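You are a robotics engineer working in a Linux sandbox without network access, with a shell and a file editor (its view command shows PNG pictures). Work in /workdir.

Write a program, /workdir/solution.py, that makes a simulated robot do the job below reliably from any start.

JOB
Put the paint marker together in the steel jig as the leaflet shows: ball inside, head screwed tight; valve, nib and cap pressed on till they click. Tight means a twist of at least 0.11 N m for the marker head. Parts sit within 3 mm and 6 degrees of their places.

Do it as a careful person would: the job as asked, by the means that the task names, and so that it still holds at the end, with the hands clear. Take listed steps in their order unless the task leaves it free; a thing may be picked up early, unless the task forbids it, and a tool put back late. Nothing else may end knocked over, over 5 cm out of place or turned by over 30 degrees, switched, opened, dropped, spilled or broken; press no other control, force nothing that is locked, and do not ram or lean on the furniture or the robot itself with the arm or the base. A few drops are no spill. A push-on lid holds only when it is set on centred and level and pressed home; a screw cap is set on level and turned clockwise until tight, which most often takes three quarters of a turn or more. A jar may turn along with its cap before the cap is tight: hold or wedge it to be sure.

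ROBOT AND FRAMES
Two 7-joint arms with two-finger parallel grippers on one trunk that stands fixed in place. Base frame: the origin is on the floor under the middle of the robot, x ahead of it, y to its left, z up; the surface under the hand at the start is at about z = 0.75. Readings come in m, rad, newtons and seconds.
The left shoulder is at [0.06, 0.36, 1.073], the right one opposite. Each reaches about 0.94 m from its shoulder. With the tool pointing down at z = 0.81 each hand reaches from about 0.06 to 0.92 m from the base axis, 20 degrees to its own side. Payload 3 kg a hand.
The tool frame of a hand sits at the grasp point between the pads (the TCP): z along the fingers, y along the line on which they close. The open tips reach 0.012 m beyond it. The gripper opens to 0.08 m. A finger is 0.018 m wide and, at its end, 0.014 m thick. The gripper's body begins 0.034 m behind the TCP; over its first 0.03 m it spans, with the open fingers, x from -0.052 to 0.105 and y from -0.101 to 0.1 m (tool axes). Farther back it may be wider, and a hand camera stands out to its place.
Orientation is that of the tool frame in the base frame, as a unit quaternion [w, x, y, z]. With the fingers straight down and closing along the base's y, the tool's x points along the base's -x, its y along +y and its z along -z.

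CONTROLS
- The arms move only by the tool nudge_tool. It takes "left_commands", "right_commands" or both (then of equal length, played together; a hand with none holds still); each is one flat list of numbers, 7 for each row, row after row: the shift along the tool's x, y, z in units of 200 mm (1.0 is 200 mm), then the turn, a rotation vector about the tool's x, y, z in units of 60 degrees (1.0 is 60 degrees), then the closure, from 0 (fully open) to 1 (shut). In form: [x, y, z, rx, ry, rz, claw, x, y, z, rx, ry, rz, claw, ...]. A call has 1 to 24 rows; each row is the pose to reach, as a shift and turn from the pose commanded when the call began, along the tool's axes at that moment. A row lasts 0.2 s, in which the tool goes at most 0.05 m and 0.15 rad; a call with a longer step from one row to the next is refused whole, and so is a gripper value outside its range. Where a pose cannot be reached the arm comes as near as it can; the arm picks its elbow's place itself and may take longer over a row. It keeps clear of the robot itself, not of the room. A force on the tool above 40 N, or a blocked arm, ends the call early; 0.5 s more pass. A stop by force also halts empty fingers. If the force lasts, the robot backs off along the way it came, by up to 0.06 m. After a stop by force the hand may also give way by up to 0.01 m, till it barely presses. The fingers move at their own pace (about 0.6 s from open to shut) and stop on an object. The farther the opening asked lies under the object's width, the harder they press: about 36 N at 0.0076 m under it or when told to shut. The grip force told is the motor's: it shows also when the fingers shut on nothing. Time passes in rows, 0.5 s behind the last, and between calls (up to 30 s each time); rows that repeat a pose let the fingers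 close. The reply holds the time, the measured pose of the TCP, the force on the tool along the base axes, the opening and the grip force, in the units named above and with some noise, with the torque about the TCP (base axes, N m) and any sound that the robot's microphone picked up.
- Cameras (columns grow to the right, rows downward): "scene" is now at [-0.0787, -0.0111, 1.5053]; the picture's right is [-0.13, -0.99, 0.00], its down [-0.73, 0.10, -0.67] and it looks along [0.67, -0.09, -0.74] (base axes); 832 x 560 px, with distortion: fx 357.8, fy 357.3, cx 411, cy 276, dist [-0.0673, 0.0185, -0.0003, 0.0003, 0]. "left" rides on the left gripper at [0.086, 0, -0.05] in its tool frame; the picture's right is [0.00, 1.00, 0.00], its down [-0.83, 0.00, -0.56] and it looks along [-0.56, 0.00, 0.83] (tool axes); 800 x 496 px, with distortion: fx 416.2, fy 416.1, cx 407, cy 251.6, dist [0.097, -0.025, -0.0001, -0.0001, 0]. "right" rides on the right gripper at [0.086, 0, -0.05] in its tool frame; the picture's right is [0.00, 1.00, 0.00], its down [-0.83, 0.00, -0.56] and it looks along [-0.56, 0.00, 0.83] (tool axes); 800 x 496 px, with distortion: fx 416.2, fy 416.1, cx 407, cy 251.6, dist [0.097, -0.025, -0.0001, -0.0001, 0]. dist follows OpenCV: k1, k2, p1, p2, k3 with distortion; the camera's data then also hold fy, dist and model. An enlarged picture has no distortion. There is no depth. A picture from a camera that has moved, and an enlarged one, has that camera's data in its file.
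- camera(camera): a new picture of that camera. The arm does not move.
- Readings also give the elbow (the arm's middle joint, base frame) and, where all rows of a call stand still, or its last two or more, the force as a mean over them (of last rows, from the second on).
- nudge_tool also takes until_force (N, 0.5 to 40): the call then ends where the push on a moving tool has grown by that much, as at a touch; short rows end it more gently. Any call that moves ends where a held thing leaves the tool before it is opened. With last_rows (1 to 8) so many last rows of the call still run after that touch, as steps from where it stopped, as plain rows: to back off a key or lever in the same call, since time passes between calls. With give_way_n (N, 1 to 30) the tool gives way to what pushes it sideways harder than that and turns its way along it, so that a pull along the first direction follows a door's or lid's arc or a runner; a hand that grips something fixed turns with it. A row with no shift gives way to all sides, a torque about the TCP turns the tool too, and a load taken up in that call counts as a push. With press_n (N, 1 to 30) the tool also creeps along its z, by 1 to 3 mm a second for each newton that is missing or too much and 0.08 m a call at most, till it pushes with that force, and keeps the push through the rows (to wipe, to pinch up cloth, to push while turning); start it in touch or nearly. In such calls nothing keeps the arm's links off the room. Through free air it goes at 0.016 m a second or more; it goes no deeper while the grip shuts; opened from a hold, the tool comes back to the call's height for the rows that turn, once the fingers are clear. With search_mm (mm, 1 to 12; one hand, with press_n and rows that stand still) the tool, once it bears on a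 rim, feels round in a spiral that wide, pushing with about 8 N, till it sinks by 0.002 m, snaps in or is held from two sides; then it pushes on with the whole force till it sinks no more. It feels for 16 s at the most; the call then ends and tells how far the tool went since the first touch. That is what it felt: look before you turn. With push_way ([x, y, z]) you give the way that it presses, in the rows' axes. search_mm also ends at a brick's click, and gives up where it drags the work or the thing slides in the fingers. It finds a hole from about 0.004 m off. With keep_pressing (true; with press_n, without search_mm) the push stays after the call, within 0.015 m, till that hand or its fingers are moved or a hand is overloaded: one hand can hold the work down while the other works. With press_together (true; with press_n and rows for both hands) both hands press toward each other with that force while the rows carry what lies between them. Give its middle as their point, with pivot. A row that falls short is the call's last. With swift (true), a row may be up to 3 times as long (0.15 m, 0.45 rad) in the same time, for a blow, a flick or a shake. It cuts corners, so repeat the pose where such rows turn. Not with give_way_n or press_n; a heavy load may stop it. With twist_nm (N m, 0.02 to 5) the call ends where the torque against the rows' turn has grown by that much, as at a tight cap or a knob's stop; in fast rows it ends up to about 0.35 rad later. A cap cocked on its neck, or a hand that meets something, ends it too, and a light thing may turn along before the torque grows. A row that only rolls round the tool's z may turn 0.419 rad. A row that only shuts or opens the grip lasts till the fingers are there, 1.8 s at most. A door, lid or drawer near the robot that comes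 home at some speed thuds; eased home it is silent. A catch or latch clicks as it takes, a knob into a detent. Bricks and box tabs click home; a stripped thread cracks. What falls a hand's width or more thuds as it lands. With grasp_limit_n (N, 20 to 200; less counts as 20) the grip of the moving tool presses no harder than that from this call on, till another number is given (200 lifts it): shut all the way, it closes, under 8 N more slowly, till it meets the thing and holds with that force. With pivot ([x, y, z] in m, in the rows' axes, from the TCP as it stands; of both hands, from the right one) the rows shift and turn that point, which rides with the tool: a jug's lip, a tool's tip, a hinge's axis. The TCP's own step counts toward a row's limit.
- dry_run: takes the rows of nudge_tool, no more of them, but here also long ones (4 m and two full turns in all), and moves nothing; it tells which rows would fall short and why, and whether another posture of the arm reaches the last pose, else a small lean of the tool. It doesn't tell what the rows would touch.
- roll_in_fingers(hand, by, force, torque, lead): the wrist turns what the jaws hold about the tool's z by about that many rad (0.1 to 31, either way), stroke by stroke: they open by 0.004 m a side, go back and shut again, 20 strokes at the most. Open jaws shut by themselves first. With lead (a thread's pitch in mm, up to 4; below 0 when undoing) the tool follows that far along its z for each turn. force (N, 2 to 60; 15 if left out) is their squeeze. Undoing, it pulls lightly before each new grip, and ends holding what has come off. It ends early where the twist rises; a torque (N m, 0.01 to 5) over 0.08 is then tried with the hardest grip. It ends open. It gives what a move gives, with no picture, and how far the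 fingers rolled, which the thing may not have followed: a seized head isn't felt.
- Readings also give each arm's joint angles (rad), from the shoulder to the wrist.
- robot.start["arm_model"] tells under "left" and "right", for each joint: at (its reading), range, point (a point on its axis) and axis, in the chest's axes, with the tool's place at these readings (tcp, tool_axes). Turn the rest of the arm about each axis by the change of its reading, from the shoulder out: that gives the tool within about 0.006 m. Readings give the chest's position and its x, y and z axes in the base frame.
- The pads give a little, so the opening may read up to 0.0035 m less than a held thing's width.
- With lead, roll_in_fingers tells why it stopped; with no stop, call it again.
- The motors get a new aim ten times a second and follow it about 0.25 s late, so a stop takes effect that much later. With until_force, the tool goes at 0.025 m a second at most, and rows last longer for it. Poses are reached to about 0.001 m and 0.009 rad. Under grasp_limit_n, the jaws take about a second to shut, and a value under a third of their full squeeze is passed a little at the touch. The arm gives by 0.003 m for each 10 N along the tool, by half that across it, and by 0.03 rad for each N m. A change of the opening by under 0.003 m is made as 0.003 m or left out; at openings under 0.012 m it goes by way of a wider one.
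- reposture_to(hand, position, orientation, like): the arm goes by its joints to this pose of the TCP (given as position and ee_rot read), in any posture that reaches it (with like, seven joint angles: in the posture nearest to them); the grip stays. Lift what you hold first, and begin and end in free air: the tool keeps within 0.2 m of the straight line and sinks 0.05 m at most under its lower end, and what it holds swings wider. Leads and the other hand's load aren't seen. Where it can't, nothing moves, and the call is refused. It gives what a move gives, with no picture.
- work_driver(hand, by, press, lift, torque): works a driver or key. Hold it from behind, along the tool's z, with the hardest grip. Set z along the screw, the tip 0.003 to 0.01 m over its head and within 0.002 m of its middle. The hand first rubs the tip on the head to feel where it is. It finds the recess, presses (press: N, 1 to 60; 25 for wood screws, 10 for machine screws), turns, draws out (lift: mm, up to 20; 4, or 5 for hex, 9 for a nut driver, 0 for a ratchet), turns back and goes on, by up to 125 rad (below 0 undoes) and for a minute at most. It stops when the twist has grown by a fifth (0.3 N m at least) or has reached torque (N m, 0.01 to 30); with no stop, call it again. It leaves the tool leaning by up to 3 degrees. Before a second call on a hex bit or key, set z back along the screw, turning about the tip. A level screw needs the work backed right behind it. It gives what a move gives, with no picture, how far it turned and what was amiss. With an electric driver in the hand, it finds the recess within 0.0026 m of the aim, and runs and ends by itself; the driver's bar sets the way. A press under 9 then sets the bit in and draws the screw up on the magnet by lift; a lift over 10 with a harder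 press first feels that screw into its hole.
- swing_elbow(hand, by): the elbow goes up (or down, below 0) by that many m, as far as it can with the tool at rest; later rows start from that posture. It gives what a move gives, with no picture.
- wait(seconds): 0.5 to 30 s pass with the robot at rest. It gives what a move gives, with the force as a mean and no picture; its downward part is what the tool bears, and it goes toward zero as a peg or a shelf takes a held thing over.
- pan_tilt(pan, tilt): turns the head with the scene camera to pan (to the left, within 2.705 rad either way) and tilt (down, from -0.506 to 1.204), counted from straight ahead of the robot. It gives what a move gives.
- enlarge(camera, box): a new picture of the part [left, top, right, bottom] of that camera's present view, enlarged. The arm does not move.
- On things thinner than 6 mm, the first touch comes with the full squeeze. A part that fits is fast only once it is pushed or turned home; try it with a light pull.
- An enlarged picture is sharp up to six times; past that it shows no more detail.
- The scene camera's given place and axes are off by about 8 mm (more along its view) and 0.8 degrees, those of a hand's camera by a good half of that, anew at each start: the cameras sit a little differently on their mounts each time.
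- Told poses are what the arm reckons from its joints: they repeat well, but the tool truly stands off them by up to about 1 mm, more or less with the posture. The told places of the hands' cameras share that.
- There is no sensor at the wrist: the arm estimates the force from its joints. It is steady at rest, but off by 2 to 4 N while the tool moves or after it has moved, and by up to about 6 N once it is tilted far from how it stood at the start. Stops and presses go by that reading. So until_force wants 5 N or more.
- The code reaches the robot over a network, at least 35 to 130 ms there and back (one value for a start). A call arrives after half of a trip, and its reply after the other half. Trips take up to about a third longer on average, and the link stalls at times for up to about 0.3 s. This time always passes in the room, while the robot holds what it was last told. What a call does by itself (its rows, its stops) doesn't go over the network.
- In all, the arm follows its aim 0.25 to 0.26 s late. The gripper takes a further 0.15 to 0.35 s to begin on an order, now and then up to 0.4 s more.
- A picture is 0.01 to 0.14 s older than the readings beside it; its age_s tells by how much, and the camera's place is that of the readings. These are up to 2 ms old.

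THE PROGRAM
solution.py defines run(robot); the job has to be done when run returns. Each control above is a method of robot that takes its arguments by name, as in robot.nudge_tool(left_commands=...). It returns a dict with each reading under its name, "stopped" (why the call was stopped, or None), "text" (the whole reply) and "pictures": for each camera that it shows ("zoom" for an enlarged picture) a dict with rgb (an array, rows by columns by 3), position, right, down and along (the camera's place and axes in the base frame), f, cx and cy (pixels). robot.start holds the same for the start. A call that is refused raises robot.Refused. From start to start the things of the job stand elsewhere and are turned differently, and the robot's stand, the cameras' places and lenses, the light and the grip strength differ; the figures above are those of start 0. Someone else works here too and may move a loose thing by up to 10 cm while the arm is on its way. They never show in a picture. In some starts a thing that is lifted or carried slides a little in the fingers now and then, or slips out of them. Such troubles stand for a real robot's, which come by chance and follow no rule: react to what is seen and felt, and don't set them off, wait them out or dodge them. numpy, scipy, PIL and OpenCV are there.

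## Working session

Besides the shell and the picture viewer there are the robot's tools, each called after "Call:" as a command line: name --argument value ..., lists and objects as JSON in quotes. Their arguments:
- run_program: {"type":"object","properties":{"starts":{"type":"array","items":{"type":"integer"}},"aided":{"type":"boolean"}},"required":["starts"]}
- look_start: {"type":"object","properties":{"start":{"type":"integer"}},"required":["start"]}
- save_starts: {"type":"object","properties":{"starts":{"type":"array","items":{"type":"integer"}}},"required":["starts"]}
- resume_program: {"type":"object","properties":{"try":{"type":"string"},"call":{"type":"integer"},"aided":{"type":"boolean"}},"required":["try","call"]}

Start 0 reads:
time: 0.0
left_position: [0.5153, 0.1571, 1.05]
left_ee_rot: [0.001, 0.0, 1.0, 0.0]
left_contact_force: [0.0, 0.0, 0.0]
left_wrist_torque: [0.0, 0.0, 0.0]
left_grip_width: 0.0802
left_grip_force: 0.1
left_joint angles: [0.328, -0.124, 0.089, 2.269, 0.014, 0.993, 0.41]
left_elbow: [0.0979, 0.339, 1.397]
right_position: [0.5961, -0.2859, 1.055]
right_ee_rot: [0.0, 0.0, 1.0, 0.0]
right_contact_force: [0.0, 0.0, 0.0]
right_wrist_torque: [0.0, 0.0, 0.0]
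right_grip_width: 0.0802
right_grip_force: 0.1
right_joint angles: [0.093, -0.003, 0.045, 2.115, 0.0, 1.028, 0.138]
right_elbow: [0.141, -0.349, 1.3891]
chest position: [-0.0001, -0.0, 1.0728]
chest axes: [[1.0, 0.0, 0.0], [0.0, 1.0, 0.0], [0.0, 0.0, 1.0]]
head pan, tilt: [-0.129, 0.834]
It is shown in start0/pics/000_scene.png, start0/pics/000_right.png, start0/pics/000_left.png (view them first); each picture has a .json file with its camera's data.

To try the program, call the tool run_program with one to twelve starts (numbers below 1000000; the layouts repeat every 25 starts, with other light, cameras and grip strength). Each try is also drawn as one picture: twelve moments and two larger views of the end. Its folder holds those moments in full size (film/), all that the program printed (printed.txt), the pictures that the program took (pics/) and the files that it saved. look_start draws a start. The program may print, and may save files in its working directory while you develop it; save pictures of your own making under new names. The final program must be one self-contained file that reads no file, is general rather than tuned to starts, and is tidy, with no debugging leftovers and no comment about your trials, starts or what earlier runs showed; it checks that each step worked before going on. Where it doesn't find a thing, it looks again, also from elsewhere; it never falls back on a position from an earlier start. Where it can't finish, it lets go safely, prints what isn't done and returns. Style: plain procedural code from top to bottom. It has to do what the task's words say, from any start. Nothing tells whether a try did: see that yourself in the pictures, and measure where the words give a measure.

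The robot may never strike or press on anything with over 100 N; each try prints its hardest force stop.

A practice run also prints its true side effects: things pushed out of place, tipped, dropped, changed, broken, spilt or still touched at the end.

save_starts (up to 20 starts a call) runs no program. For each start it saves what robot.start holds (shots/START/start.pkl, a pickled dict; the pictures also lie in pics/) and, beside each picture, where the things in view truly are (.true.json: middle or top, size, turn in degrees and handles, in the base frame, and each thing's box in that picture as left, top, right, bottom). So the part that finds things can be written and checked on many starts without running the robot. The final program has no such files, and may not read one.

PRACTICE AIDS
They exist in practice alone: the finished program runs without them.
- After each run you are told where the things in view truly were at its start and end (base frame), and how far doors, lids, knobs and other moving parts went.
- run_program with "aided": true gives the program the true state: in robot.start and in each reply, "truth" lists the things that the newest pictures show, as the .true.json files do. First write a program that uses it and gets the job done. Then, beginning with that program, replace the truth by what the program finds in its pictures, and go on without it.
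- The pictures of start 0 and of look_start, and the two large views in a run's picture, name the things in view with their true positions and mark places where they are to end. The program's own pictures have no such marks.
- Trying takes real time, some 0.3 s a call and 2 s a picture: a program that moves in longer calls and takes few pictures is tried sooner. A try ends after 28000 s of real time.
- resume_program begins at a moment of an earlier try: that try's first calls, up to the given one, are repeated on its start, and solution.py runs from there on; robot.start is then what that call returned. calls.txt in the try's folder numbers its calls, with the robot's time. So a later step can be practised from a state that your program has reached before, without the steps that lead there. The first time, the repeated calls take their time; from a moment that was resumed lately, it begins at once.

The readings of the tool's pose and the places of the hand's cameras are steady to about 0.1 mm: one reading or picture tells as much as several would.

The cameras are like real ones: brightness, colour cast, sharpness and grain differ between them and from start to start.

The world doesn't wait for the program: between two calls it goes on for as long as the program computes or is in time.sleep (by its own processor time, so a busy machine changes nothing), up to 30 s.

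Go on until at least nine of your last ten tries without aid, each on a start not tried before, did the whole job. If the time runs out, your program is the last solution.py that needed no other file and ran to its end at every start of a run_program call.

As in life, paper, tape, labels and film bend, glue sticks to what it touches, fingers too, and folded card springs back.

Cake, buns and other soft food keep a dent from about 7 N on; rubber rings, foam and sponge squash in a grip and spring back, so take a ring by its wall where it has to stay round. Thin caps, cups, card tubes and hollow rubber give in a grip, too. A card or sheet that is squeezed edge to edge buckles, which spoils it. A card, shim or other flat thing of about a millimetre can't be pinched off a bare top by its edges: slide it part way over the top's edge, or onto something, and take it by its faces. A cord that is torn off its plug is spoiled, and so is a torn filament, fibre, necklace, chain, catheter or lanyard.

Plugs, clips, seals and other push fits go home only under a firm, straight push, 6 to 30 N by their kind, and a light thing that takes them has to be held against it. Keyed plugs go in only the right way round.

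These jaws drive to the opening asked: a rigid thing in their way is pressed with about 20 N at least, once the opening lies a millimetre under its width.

```bash
cd /workdir; ls -laR . | head -50; for f in start0/pics/*.json; do echo $f; cat $f; echo; done; nproc; free -g; python3 -V; pip list 2>/dev/null
```

```text
.:
total 16
drwxr-xr-x  4 agent agent 4096 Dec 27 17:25 .
drwxr-xr-x 22 root  root  4096 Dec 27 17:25 ..
drwxr-xr-x  2 agent agent 4096 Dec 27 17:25 pics
drwxr-xr-x  3 agent agent 4096 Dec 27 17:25 start0

./pics:
total 8
drwxr-xr-x 2 agent agent 4096 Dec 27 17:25 .
drwxr-xr-x 4 agent agent 4096 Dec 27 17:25 ..

./start0:
total 12
drwxr-xr-x 3 agent agent 4096 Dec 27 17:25 .
drwxr-xr-x 4 agent agent 4096 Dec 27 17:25 ..
drwxr-xr-x 2 agent agent 4096 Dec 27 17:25 pics

./start0/pics:
total 1656
drwxr-xr-x 2 agent agent   4096 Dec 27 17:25 .
drwxr-xr-x 3 agent agent   4096 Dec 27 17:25 ..
-rw-r--r-- 1 agent agent    274 Jan  1  1970 000_left.json
-rw-r--r-- 1 agent agent 538805 Jan  1  1970 000_left.png
-rw-r--r-- 1 agent agent    272 Jan  1  1970 000_right.json
-rw-r--r-- 1 agent agent 480993 Jan  1  1970 000_right.png
-rw-r--r-- 1 agent agent    280 Jan  1  1970 000_scene.json
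-rw-r--r-- 1 agent agent 648636 Jan  1  1970 000_scene.png
start0/pics/000_left.json
{"position": [0.4287, 0.1576, 1.1008], "right": [0.0006, 1.0, -0.0015], "down": [0.8247, 0.0003, 0.5655], "along": [0.5655, -0.0016, -0.8247], "f": 416.2, "cx": 407.0, "cy": 251.6, "fy": 416.1, "dist": [0.097, -0.025, -0.0001, -0.0001, 0], "model": "radial", "age_s": 0.038}
start0/pics/000_right.json
{"position": [0.51, -0.2859, 1.1055], "right": [0.0019, 1.0, -0.0012], "down": [0.8252, -0.001, 0.5648], "along": [0.5648, -0.002, -0.8252], "f": 416.2, "cx": 407.0, "cy": 251.6, "fy": 416.1, "dist": [0.097, -0.025, -0.0001, -0.0001, 0], "model": "radial", "age_s": 0.041}
start0/pics/000_scene.json
{"position": [-0.0787, -0.0111, 1.5053], "right": [-0.1292, -0.9916, 0.0], "down": [-0.7349, 0.0957, -0.6714], "along": [0.6657, -0.0867, -0.7411], "f": 357.8, "cx": 411.0, "cy": 276.0, "fy": 357.3, "dist": [-0.0673, 0.0185, -0.0003, 0.0003, 0], "model": "radial", "age_s": 0.033}
2
               total        used        free      shared  buff/cache   available
Mem:               3           0           3           0           0           3
Swap:              0           0           0
Python 3.13.15
```

View /workdir/start0/pics/000_scene.png

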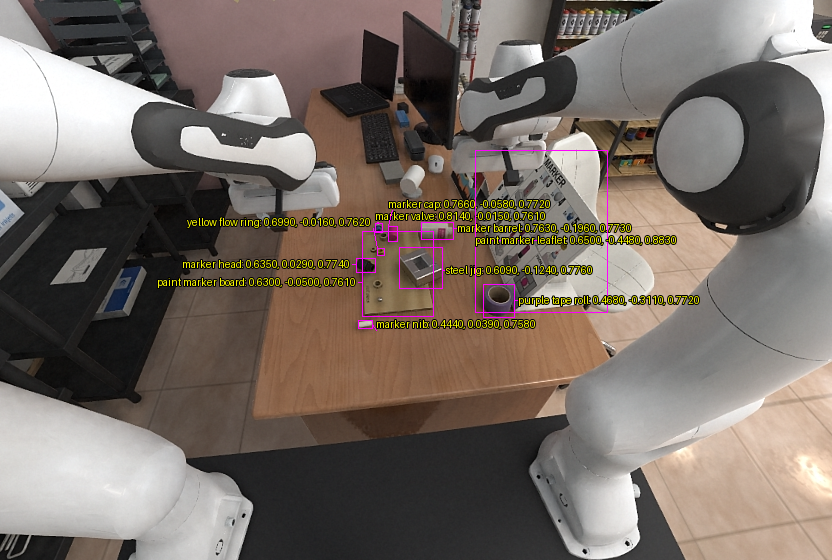

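View /workdir/start0/pics/000_right.png

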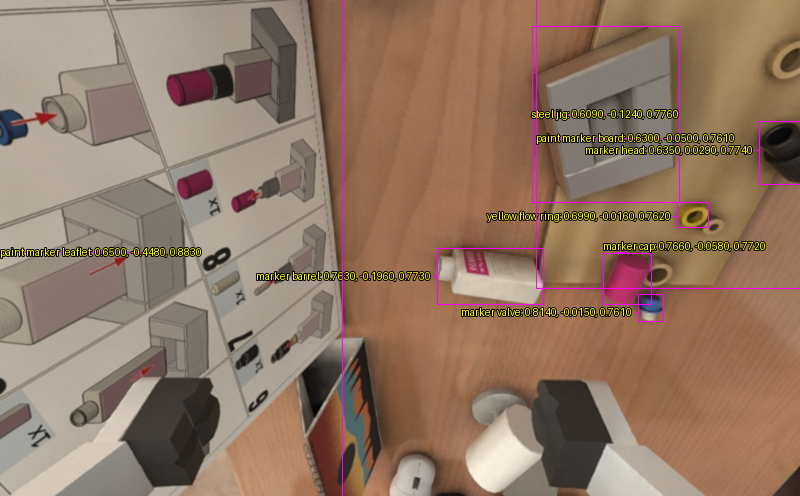

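View /workdir/start0/pics/000_left.png

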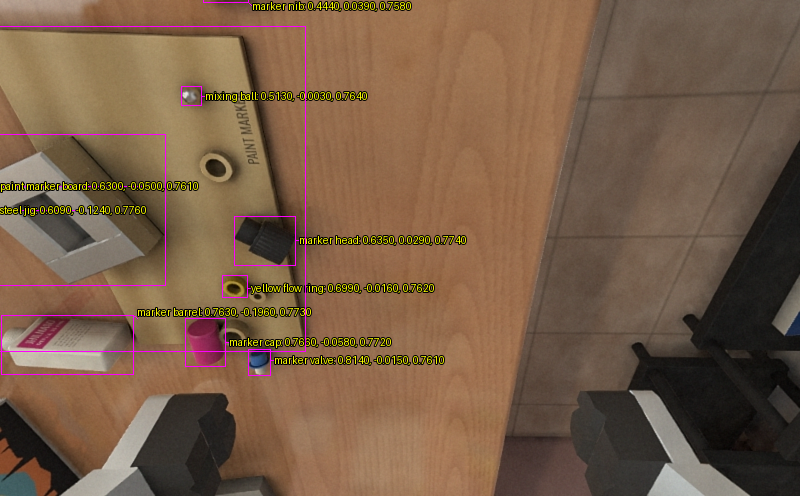

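Call:
save_starts --starts '[0,1,2,3,4,5,6,7,8,9,10,11,12,13,14,15,16,17,18,19]'

```text
shots/0: start.pkl, pics/000_scene.true.json, pics/000_right.true.json, pics/000_left.true.json
shots/1: start.pkl, pics/000_scene.true.json, pics/000_right.true.json, pics/000_left.true.json
shots/2: start.pkl, pics/000_scene.true.json, pics/000_right.true.json, pics/000_left.true.json
shots/3: start.pkl, pics/000_scene.true.json, pics/000_right.true.json, pics/000_left.true.json
shots/4: start.pkl, pics/000_scene.true.json, pics/000_right.true.json, pics/000_left.true.json
shots/5: start.pkl, pics/000_scene.true.json, pics/000_right.true.json, pics/000_left.true.json
shots/6: start.pkl, pics/000_scene.true.json, pics/000_right.true.json, pics/000_left.true.json
shots/7: start.pkl, pics/000_scene.true.json, pics/000_right.true.json, pics/000_left.true.json
shots/8: start.pkl, pics/000_scene.true.json, pics/000_right.true.json, pics/000_left.true.json
shots/9: start.pkl, pics/000_scene.true.json, pics/000_right.true.json, pics/000_left.true.json
shots/10: start.pkl, pics/000_scene.true.json, pics/000_right.true.json, pics/000_left.true.json
shots/11: start.pkl, pics/000_scene.true.json, pics/000_right.true.json, pics/000_left.true.json
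shots/12: start.pkl, pics/000_scene.true.json, pics/000_right.true.json, pics/000_left.true.json
shots/13: start.pkl, pics/000_scene.true.json, pics/000_right.true.json, pics/000_left.true.json
shots/14: start.pkl, pics/000_scene.true.json, pics/000_right.true.json, pics/000_left.true.json
shots/15: start.pkl, pics/000_scene.true.json, pics/000_right.true.json, pics/000_left.true.json
shots/16: start.pkl, pics/000_scene.true.json, pics/000_right.true.json, pics/000_left.true.json
shots/17: start.pkl, pics/000_scene.true.json, pics/000_right.true.json, pics/000_left.true.json
shots/18: start.pkl, pics/000_scene.true.json, pics/000_right.true.json, pics/000_left.true.json
shots/19: start.pkl, pics/000_scene.true.json, pics/000_right.true.json, pics/000_left.true.json
```

```bash
cd /workdir; ls -R shots | head -40; python3 -c "
import numpy, scipy, cv2, PIL
print(numpy.__version__, scipy.__version__, cv2.__version__, PIL.__version__)"; python3 -c "import matplotlib" ; python3 -c "import torch"; python3 -c "import sklearn"; which gcc g++
```

```text
shots:
0
1
10
11
12
13
14
15
16
17
18
19
2
3
4
5
6
7
8
9

shots/0:
pics
start.pkl

shots/0/pics:
000_left.json
000_left.png
000_left.true.json
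000_right.json
000_right.png
000_right.true.json
000_scene.json
000_scene.png
000_scene.true.json

shots/1:
pics
start.pkl
2.3.5 1.16.1 4.12.0 12.3.0Traceback (most recent call last):
  File "<string>", line 1, in <module>
    import matplotlib
ModuleNotFoundError: No module named 'matplotlib'
Traceback (most recent call last):
  File "<string>", line 1, in <module>
    import torch
ModuleNotFoundError: No module named 'torch'
Traceback (most recent call last):
  File "<string>", line 1, in <module>
    import sklearn
ModuleNotFoundError: No module named 'sklearn'
which: no gcc in (/usr/local/sbin:/usr/local/bin:/usr/sbin:/usr/bin:/sbin:/bin)
which: no g++ in (/usr/local/sbin:/usr/local/bin:/usr/sbin:/usr/bin:/sbin:/bin)
```

```bash
cd /workdir; cat shots/0/pics/000_scene.true.json; echo; cat shots/0/pics/000_left.true.json; echo; python3 -c "
import pickle
s=pickle.load(open('shots/0/start.pkl','rb'))
for k,v in s.items():
    if k=='pictures':
        for c,p in v.items(): print(c,{a:(b.shape if hasattr(b,'shape') else b) for a,b in p.items()})
    else: print(k,repr(v))
"
```

```text
{"time_s": 0.0, "things": [{"name": "steel jig", "centre": [0.609, -0.124, 0.776], "size": [0.1, 0.08, 0.036], "yaw": 23.0, "tilt": 0, "foot_top_z": [0.758, 0.794], "box": [399, 247, 442, 288]}, {"name": "marker barrel", "centre": [0.763, -0.196, 0.773], "size": [0.046, 0.028, 0.099], "yaw": -99.0, "tilt": 90, "foot_top_z": [0.75, 0.796], "box": [421, 222, 453, 239]}, {"name": "mixing ball", "centre": [0.513, -0.003, 0.764], "size": [0.013, 0.013, 0.013], "yaw": 151.0, "tilt": 0, "foot_top_z": [0.758, 0.771]}, {"name": "yellow flow ring", "centre": [0.699, -0.016, 0.762], "size": [0.021, 0.021, 0.009], "yaw": 145.0, "tilt": 0, "foot_top_z": [0.758, 0.767], "box": [377, 248, 384, 255]},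 {"name": "marker valve", "centre": [0.814, -0.015, 0.761], "size": [0.023, 0.023, 0.026], "yaw": -84.0, "tilt": 76, "foot_top_z": [0.745, 0.777], "box": [375, 223, 382, 232]}, {"name": "marker head", "centre": [0.635, 0.029, 0.774], "size": [0.032, 0.032, 0.045], "yaw": 139.0, "tilt": 88, "foot_top_z": [0.753, 0.794], "box": [356, 258, 375, 272]}, {"name": "marker nib", "centre": [0.444, 0.039, 0.758], "size": [0.015, 0.015, 0.035], "yaw": 5.0, "tilt": 90, "foot_top_z": [0.748, 0.768], "box": [358, 320, 372, 328]}, {"name": "marker cap", "centre": [0.766, -0.058, 0.772], "size": [0.029, 0.029, 0.043], "yaw": 84.0, "tilt": 89, "foot_top_z": [0.754, 0.79], "box": [388, 226, 397, 241]}, {"name": "paint marker leaflet", "centre": [0.65, -0.448, 0.883], "size": [0.42, 0.193, 0.265], "yaw": -180.0, "tilt": 0, "foot_top_z": [0.75, 1.015], "box": [475, 150, 607, 312]}, {"name": "purple tape roll", "centre": [0.468, -0.311, 0.772], "size": [0.074, 0.07, 0.045], "yaw": 0.0, "tilt": 0, "foot_top_z": [0.75, 0.795], "box": [483, 284, 514, 317]}, {"name": "paint marker board", "centre": [0.63, -0.05, 0.761], "size": [0.31, 0.18, 0.022], "yaw": -180.0, "tilt": 0, "foot_top_z": [0.75, 0.772], "box": [362, 231, 433, 316]}]}
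{"time_s": 0.0, "things": [{"name": "steel jig", "centre": [0.609, -0.124, 0.776], "size": [0.1, 0.08, 0.036], "yaw": 23.0, "tilt": 0, "foot_top_z": [0.758, 0.794], "box": [-13, 134, 165, 285]}, {"name": "marker barrel", "centre": [0.763, -0.196, 0.773], "size": [0.046, 0.028, 0.099], "yaw": -99.0, "tilt": 90, "foot_top_z": [0.75, 0.796], "box": [1, 315, 133, 374]}, {"name": "mixing ball", "centre": [0.513, -0.003, 0.764], "size": [0.013, 0.013, 0.013], "yaw": 151.0, "tilt": 0, "foot_top_z": [0.758, 0.771], "box": [181, 86, 201, 105]}, {"name": "yellow flow ring", "centre": [0.699, -0.016, 0.762], "size": [0.021, 0.021, 0.009], "yaw": 145.0, "tilt": 0, "foot_top_z": [0.758, 0.767], "box": [222, 275, 247, 297]}, {"name": "marker valve", "centre": [0.814, -0.015, 0.761], "size": [0.023, 0.023, 0.026], "yaw": -84.0, "tilt": 76, "foot_top_z": [0.745, 0.777], "box": [248, 349, 270, 375]}, {"name": "marker head", "centre": [0.635, 0.029, 0.774], "size": [0.032, 0.032, 0.045], "yaw": 139.0, "tilt": 88, "foot_top_z": [0.753, 0.794], "box": [234, 216, 295, 265]}, {"name": "marker nib", "centre": [0.444, 0.039, 0.758], "size": [0.015, 0.015, 0.035], "yaw": 5.0, "tilt": 90, "foot_top_z": [0.748, 0.768], "box": [203, -5, 248, 2]}, {"name": "marker cap", "centre": [0.766, -0.058, 0.772], "size": [0.029, 0.029, 0.043], "yaw": 84.0, "tilt": 89, "foot_top_z": [0.754, 0.79], "box": [185, 318, 225, 366]}, {"name": "paint marker leaflet", "centre": [0.65, -0.448, 0.883], "size": [0.42, 0.193, 0.265], "yaw": -180.0, "tilt": 0, "foot_top_z": [0.75, 1.015]}, {"name": "purple tape roll", "centre": [0.468, -0.311, 0.772], "size": [0.074, 0.07, 0.045], "yaw": 0.0, "tilt": 0, "foot_top_z": [0.75, 0.795]}, {"name": "paint marker board", "centre": [0.63, -0.05, 0.761], "size": [0.31, 0.18, 0.022],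 "yaw": -180.0, "tilt": 0, "foot_top_z": [0.75, 0.772], "box": [-17, 26, 305, 351]}]}
stopped None
text 'time: 0.0\nleft_position: [0.5153, 0.1571, 1.05]\nleft_ee_rot: [0.001, 0.0, 1.0, 0.0]\nleft_contact_force: [0.0, 0.0, 0.0]\nleft_wrist_torque: [0.0, 0.0, 0.0]\nleft_grip_width: 0.0802\nleft_grip_force: 0.1\nleft_joint angles: [0.328, -0.124, 0.089, 2.269, 0.014, 0.993, 0.41]\nleft_elbow: [0.0979, 0.339, 1.397]\nright_position: [0.5961, -0.2859, 1.055]\nright_ee_rot: [0.0, 0.0, 1.0, 0.0]\nright_contact_force: [0.0, 0.0, 0.0]\nright_wrist_torque: [0.0, 0.0, 0.0]\nright_grip_width: 0.0802\nright_grip_force: 0.1\nright_joint angles: [0.093, -0.003, 0.045, 2.115, 0.0, 1.028, 0.138]\nright_elbow: [0.141, -0.349, 1.3891]\nchest position: [-0.0001, -0.0, 1.0728]\nchest axes: [[1.0, 0.0, 0.0], [0.0, 1.0, 0.0], [0.0, 0.0, 1.0]]\nhead pan, tilt: [-0.129, 0.834]'
time 0.0
left_position [0.5153, 0.1571, 1.05]
left_ee_rot [0.001, 0.0, 1.0, 0.0]
left_contact_force [0.0, 0.0, 0.0]
left_wrist_torque [0.0, 0.0, 0.0]
left_grip_width 0.0802
left_grip_force 0.1
left_joint angles [0.328, -0.124, 0.089, 2.269, 0.014, 0.993, 0.41]
left_elbow [0.0979, 0.339, 1.397]
right_position [0.5961, -0.2859, 1.055]
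right_ee_rot [0.0, 0.0, 1.0, 0.0]
right_contact_force [0.0, 0.0, 0.0]
right_wrist_torque [0.0, 0.0, 0.0]
right_grip_width 0.0802
right_grip_force 0.1
right_joint angles [0.093, -0.003, 0.045, 2.115, 0.0, 1.028, 0.138]
right_elbow [0.141, -0.349, 1.3891]
chest position [-0.0001, -0.0, 1.0728]
chest axes [[1.0, 0.0, 0.0], [0.0, 1.0, 0.0], [0.0, 0.0, 1.0]]
head pan, tilt [-0.129, 0.834]
scene {'position': (3,), 'right': (3,), 'down': (3,), 'along': (3,), 'f': 357.8, 'cx': 411.0, 'cy': 276.0, 'fy': 357.3, 'dist': (5,), 'model': 'radial', 'age_s': 0.033, 'rgb': (560, 832, 3)}
right {'position': (3,), 'right': (3,), 'down': (3,), 'along': (3,), 'f': 416.2, 'cx': 407.0, 'cy': 251.6, 'fy': 416.1, 'dist': (5,), 'model': 'radial', 'age_s': 0.041, 'rgb': (496, 800, 3)}
left {'position': (3,), 'right': (3,), 'down': (3,), 'along': (3,), 'f': 416.2, 'cx': 407.0, 'cy': 251.6, 'fy': 416.1, 'dist': (5,), 'model': 'radial', 'age_s': 0.038, 'rgb': (496, 800, 3)}
arm_model {'left': {'at': [0.32882, -0.12357, 0.08831, 2.26963, 0.01309, 0.99362, 0.41015], 'range': [[-2.86234, 2.86234], [-1.72788, 1.72788], [-2.86234, 2.86234], [0.10472, 3.03687], [-2.86234, 2.86234], [-0.57596, 3.12414], [-3.64774, 2.07694]], 'point': [[0.06, 0.36, 0.0], [0.06, 0.36, 0.0], [0.0231, 0.3726, 0.3136], [0.098, 0.3394, 0.3237], [0.4342, 0.1923, 0.1838], [0.4342, 0.1923, 0.1838], [0.5151, 0.1572, 0.077]], 'axis': [[0.0, 0.0, -1.0], [0.3229, 0.9464, 0.0], [0.1167, -0.0398, -0.9924], [0.4045, 0.9145, 0.0109], [-0.7695, 0.3339, 0.5445], [0.398, 0.9174, -0.0001], [-0.0012, 0.0007, 1.0]], 'slides': [False, False, False, False, False, False, False], 'tcp': [0.5152, 0.1571, -0.023], 'tool_axes': [[-1.0, -0.0008, -0.0012], [-0.0008, 1.0, -0.0007], [0.0012, -0.0007, -1.0]]}, 'right': {'at': [0.09233, -0.00297, 0.04503, 2.11569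, 0.0, 1.02852, 0.13788], 'range': [[-2.86234, 2.86234], [-1.72788, 1.72788], [-2.86234, 2.86234], [0.10472, 3.03687], [-2.86234, 2.86234], [-0.57596, 3.12414], [-3.64774, 2.07694]], 'point': [[0.06, -0.36, 0.0], [0.06, -0.36, 0.0], [0.0591, -0.3601, 0.316], [0.1408, -0.3488, 0.3162], [0.5088, -0.298, 0.1888], [0.5088, -0.298, 0.1888], [0.596, -0.2859, 0.0818]], 'axis': [[0.0, 0.0, 1.0], [-0.0921, 0.9957, 0.0], [-0.0029, -0.0003, 1.0], [-0.1369, 0.9906, -0.0001], [0.8486, 0.1172, -0.5159], [-0.1369, 0.9906, -0.0002], [0.0002, -0.0002, -1.0]], 'slides': [False, False, False, False, False, False, False], 'tcp': [0.596, -0.2859, -0.0182], 'tool_axes': [[-1.0, 0.0005, -0.0002], [0.0005, 1.0, -0.0002], [0.0002, -0.0002, -1.0]]}}
```

```bash
cd /workdir; mkdir -p tmp; cat > mont.py <<'E'
import sys, cv2, numpy as np
def mont(files, out, cols=2, scale=1.0):
    ims=[cv2.imread(f) if isinstance(f,str) else f for f in files]
    ims=[cv2.resize(i,None,fx=scale,fy=scale,interpolation=cv2.INTER_AREA if scale<1 else cv2.INTER_CUBIC) for i in ims]
    h=max(i.shape[0] for i in ims); w=max(i.shape[1] for i in ims)
    rows=(len(ims)+cols-1)//cols
    M=np.zeros((rows*h,cols*w,3),np.uint8)
    for k,i in enumerate(ims):
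        M[(k//cols)*h:(k//cols)*h+i.shape[0],(k%cols)*w:(k%cols)*w+i.shape[1]]=i
    cv2.imwrite(out,M)
if __name__=='__main__':
    mont(sys.argv[4:],sys.argv[1],int(sys.argv[2]),float(sys.argv[3]))
E
python3 mont.py tmp/m1.png 3 0.75 shots/{1,2,3,4,5,6,7,8,9}/pics/000_scene.png
```

```text
(no output)
```

View /workdir/tmp/m1.png

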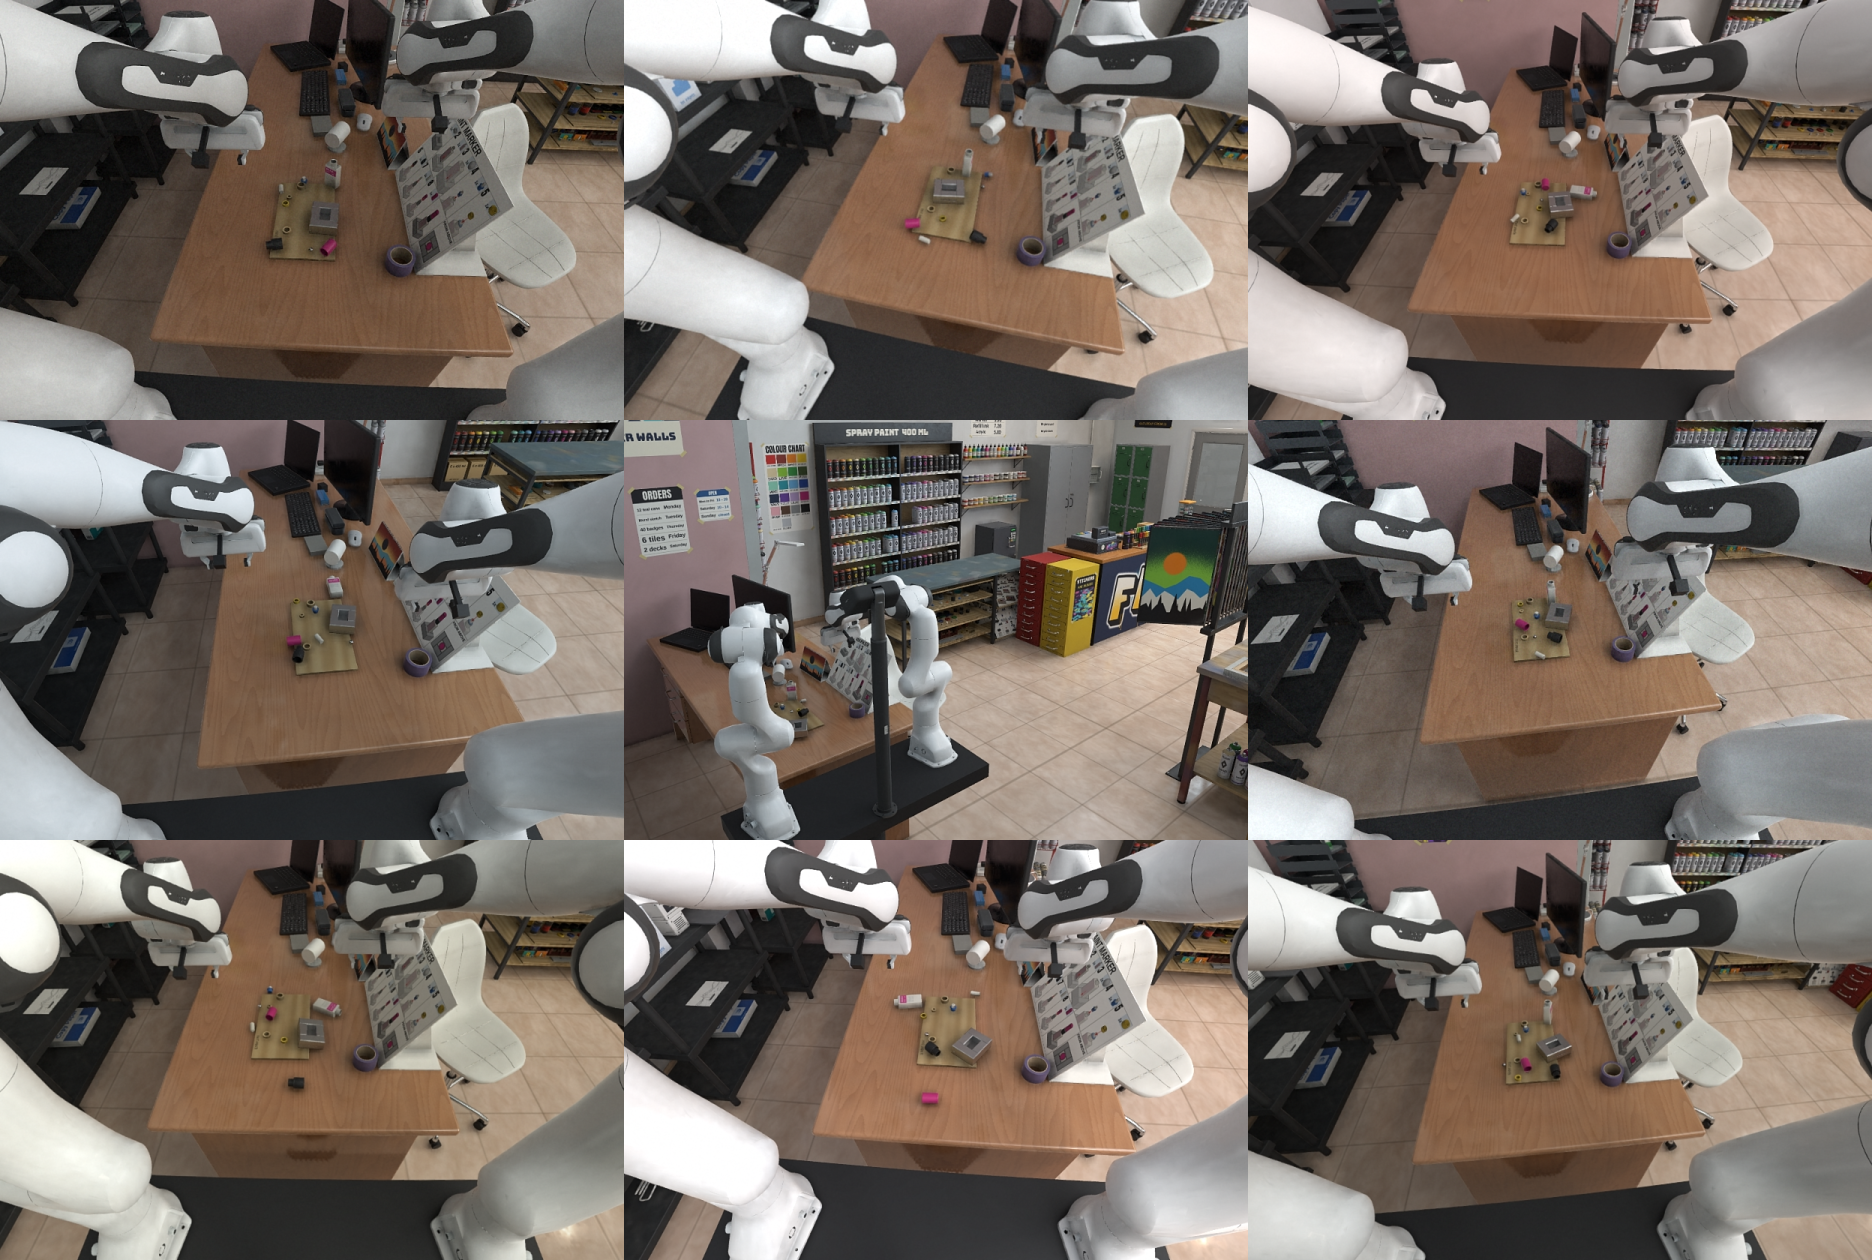

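Call:
save_starts --starts '[20,21,22,23,24,25,26,27,28,29,30]'

```text
shots/20: start.pkl, pics/000_scene.true.json, pics/000_right.true.json, pics/000_left.true.json
shots/21: start.pkl, pics/000_scene.true.json, pics/000_right.true.json, pics/000_left.true.json
shots/22: start.pkl, pics/000_scene.true.json, pics/000_right.true.json, pics/000_left.true.json
shots/23: start.pkl, pics/000_scene.true.json, pics/000_right.true.json, pics/000_left.true.json
shots/24: start.pkl, pics/000_scene.true.json, pics/000_right.true.json, pics/000_left.true.json
shots/25: start.pkl, pics/000_scene.true.json, pics/000_right.true.json, pics/000_left.true.json
shots/26: start.pkl, pics/000_scene.true.json, pics/000_right.true.json, pics/000_left.true.json
shots/27: start.pkl, pics/000_scene.true.json, pics/000_right.true.json, pics/000_left.true.json
shots/28: start.pkl, pics/000_scene.true.json, pics/000_right.true.json, pics/000_left.true.json
shots/29: start.pkl, pics/000_scene.true.json, pics/000_right.true.json, pics/000_left.true.json
shots/30: start.pkl, pics/000_scene.true.json, pics/000_right.true.json, pics/000_left.true.json
```

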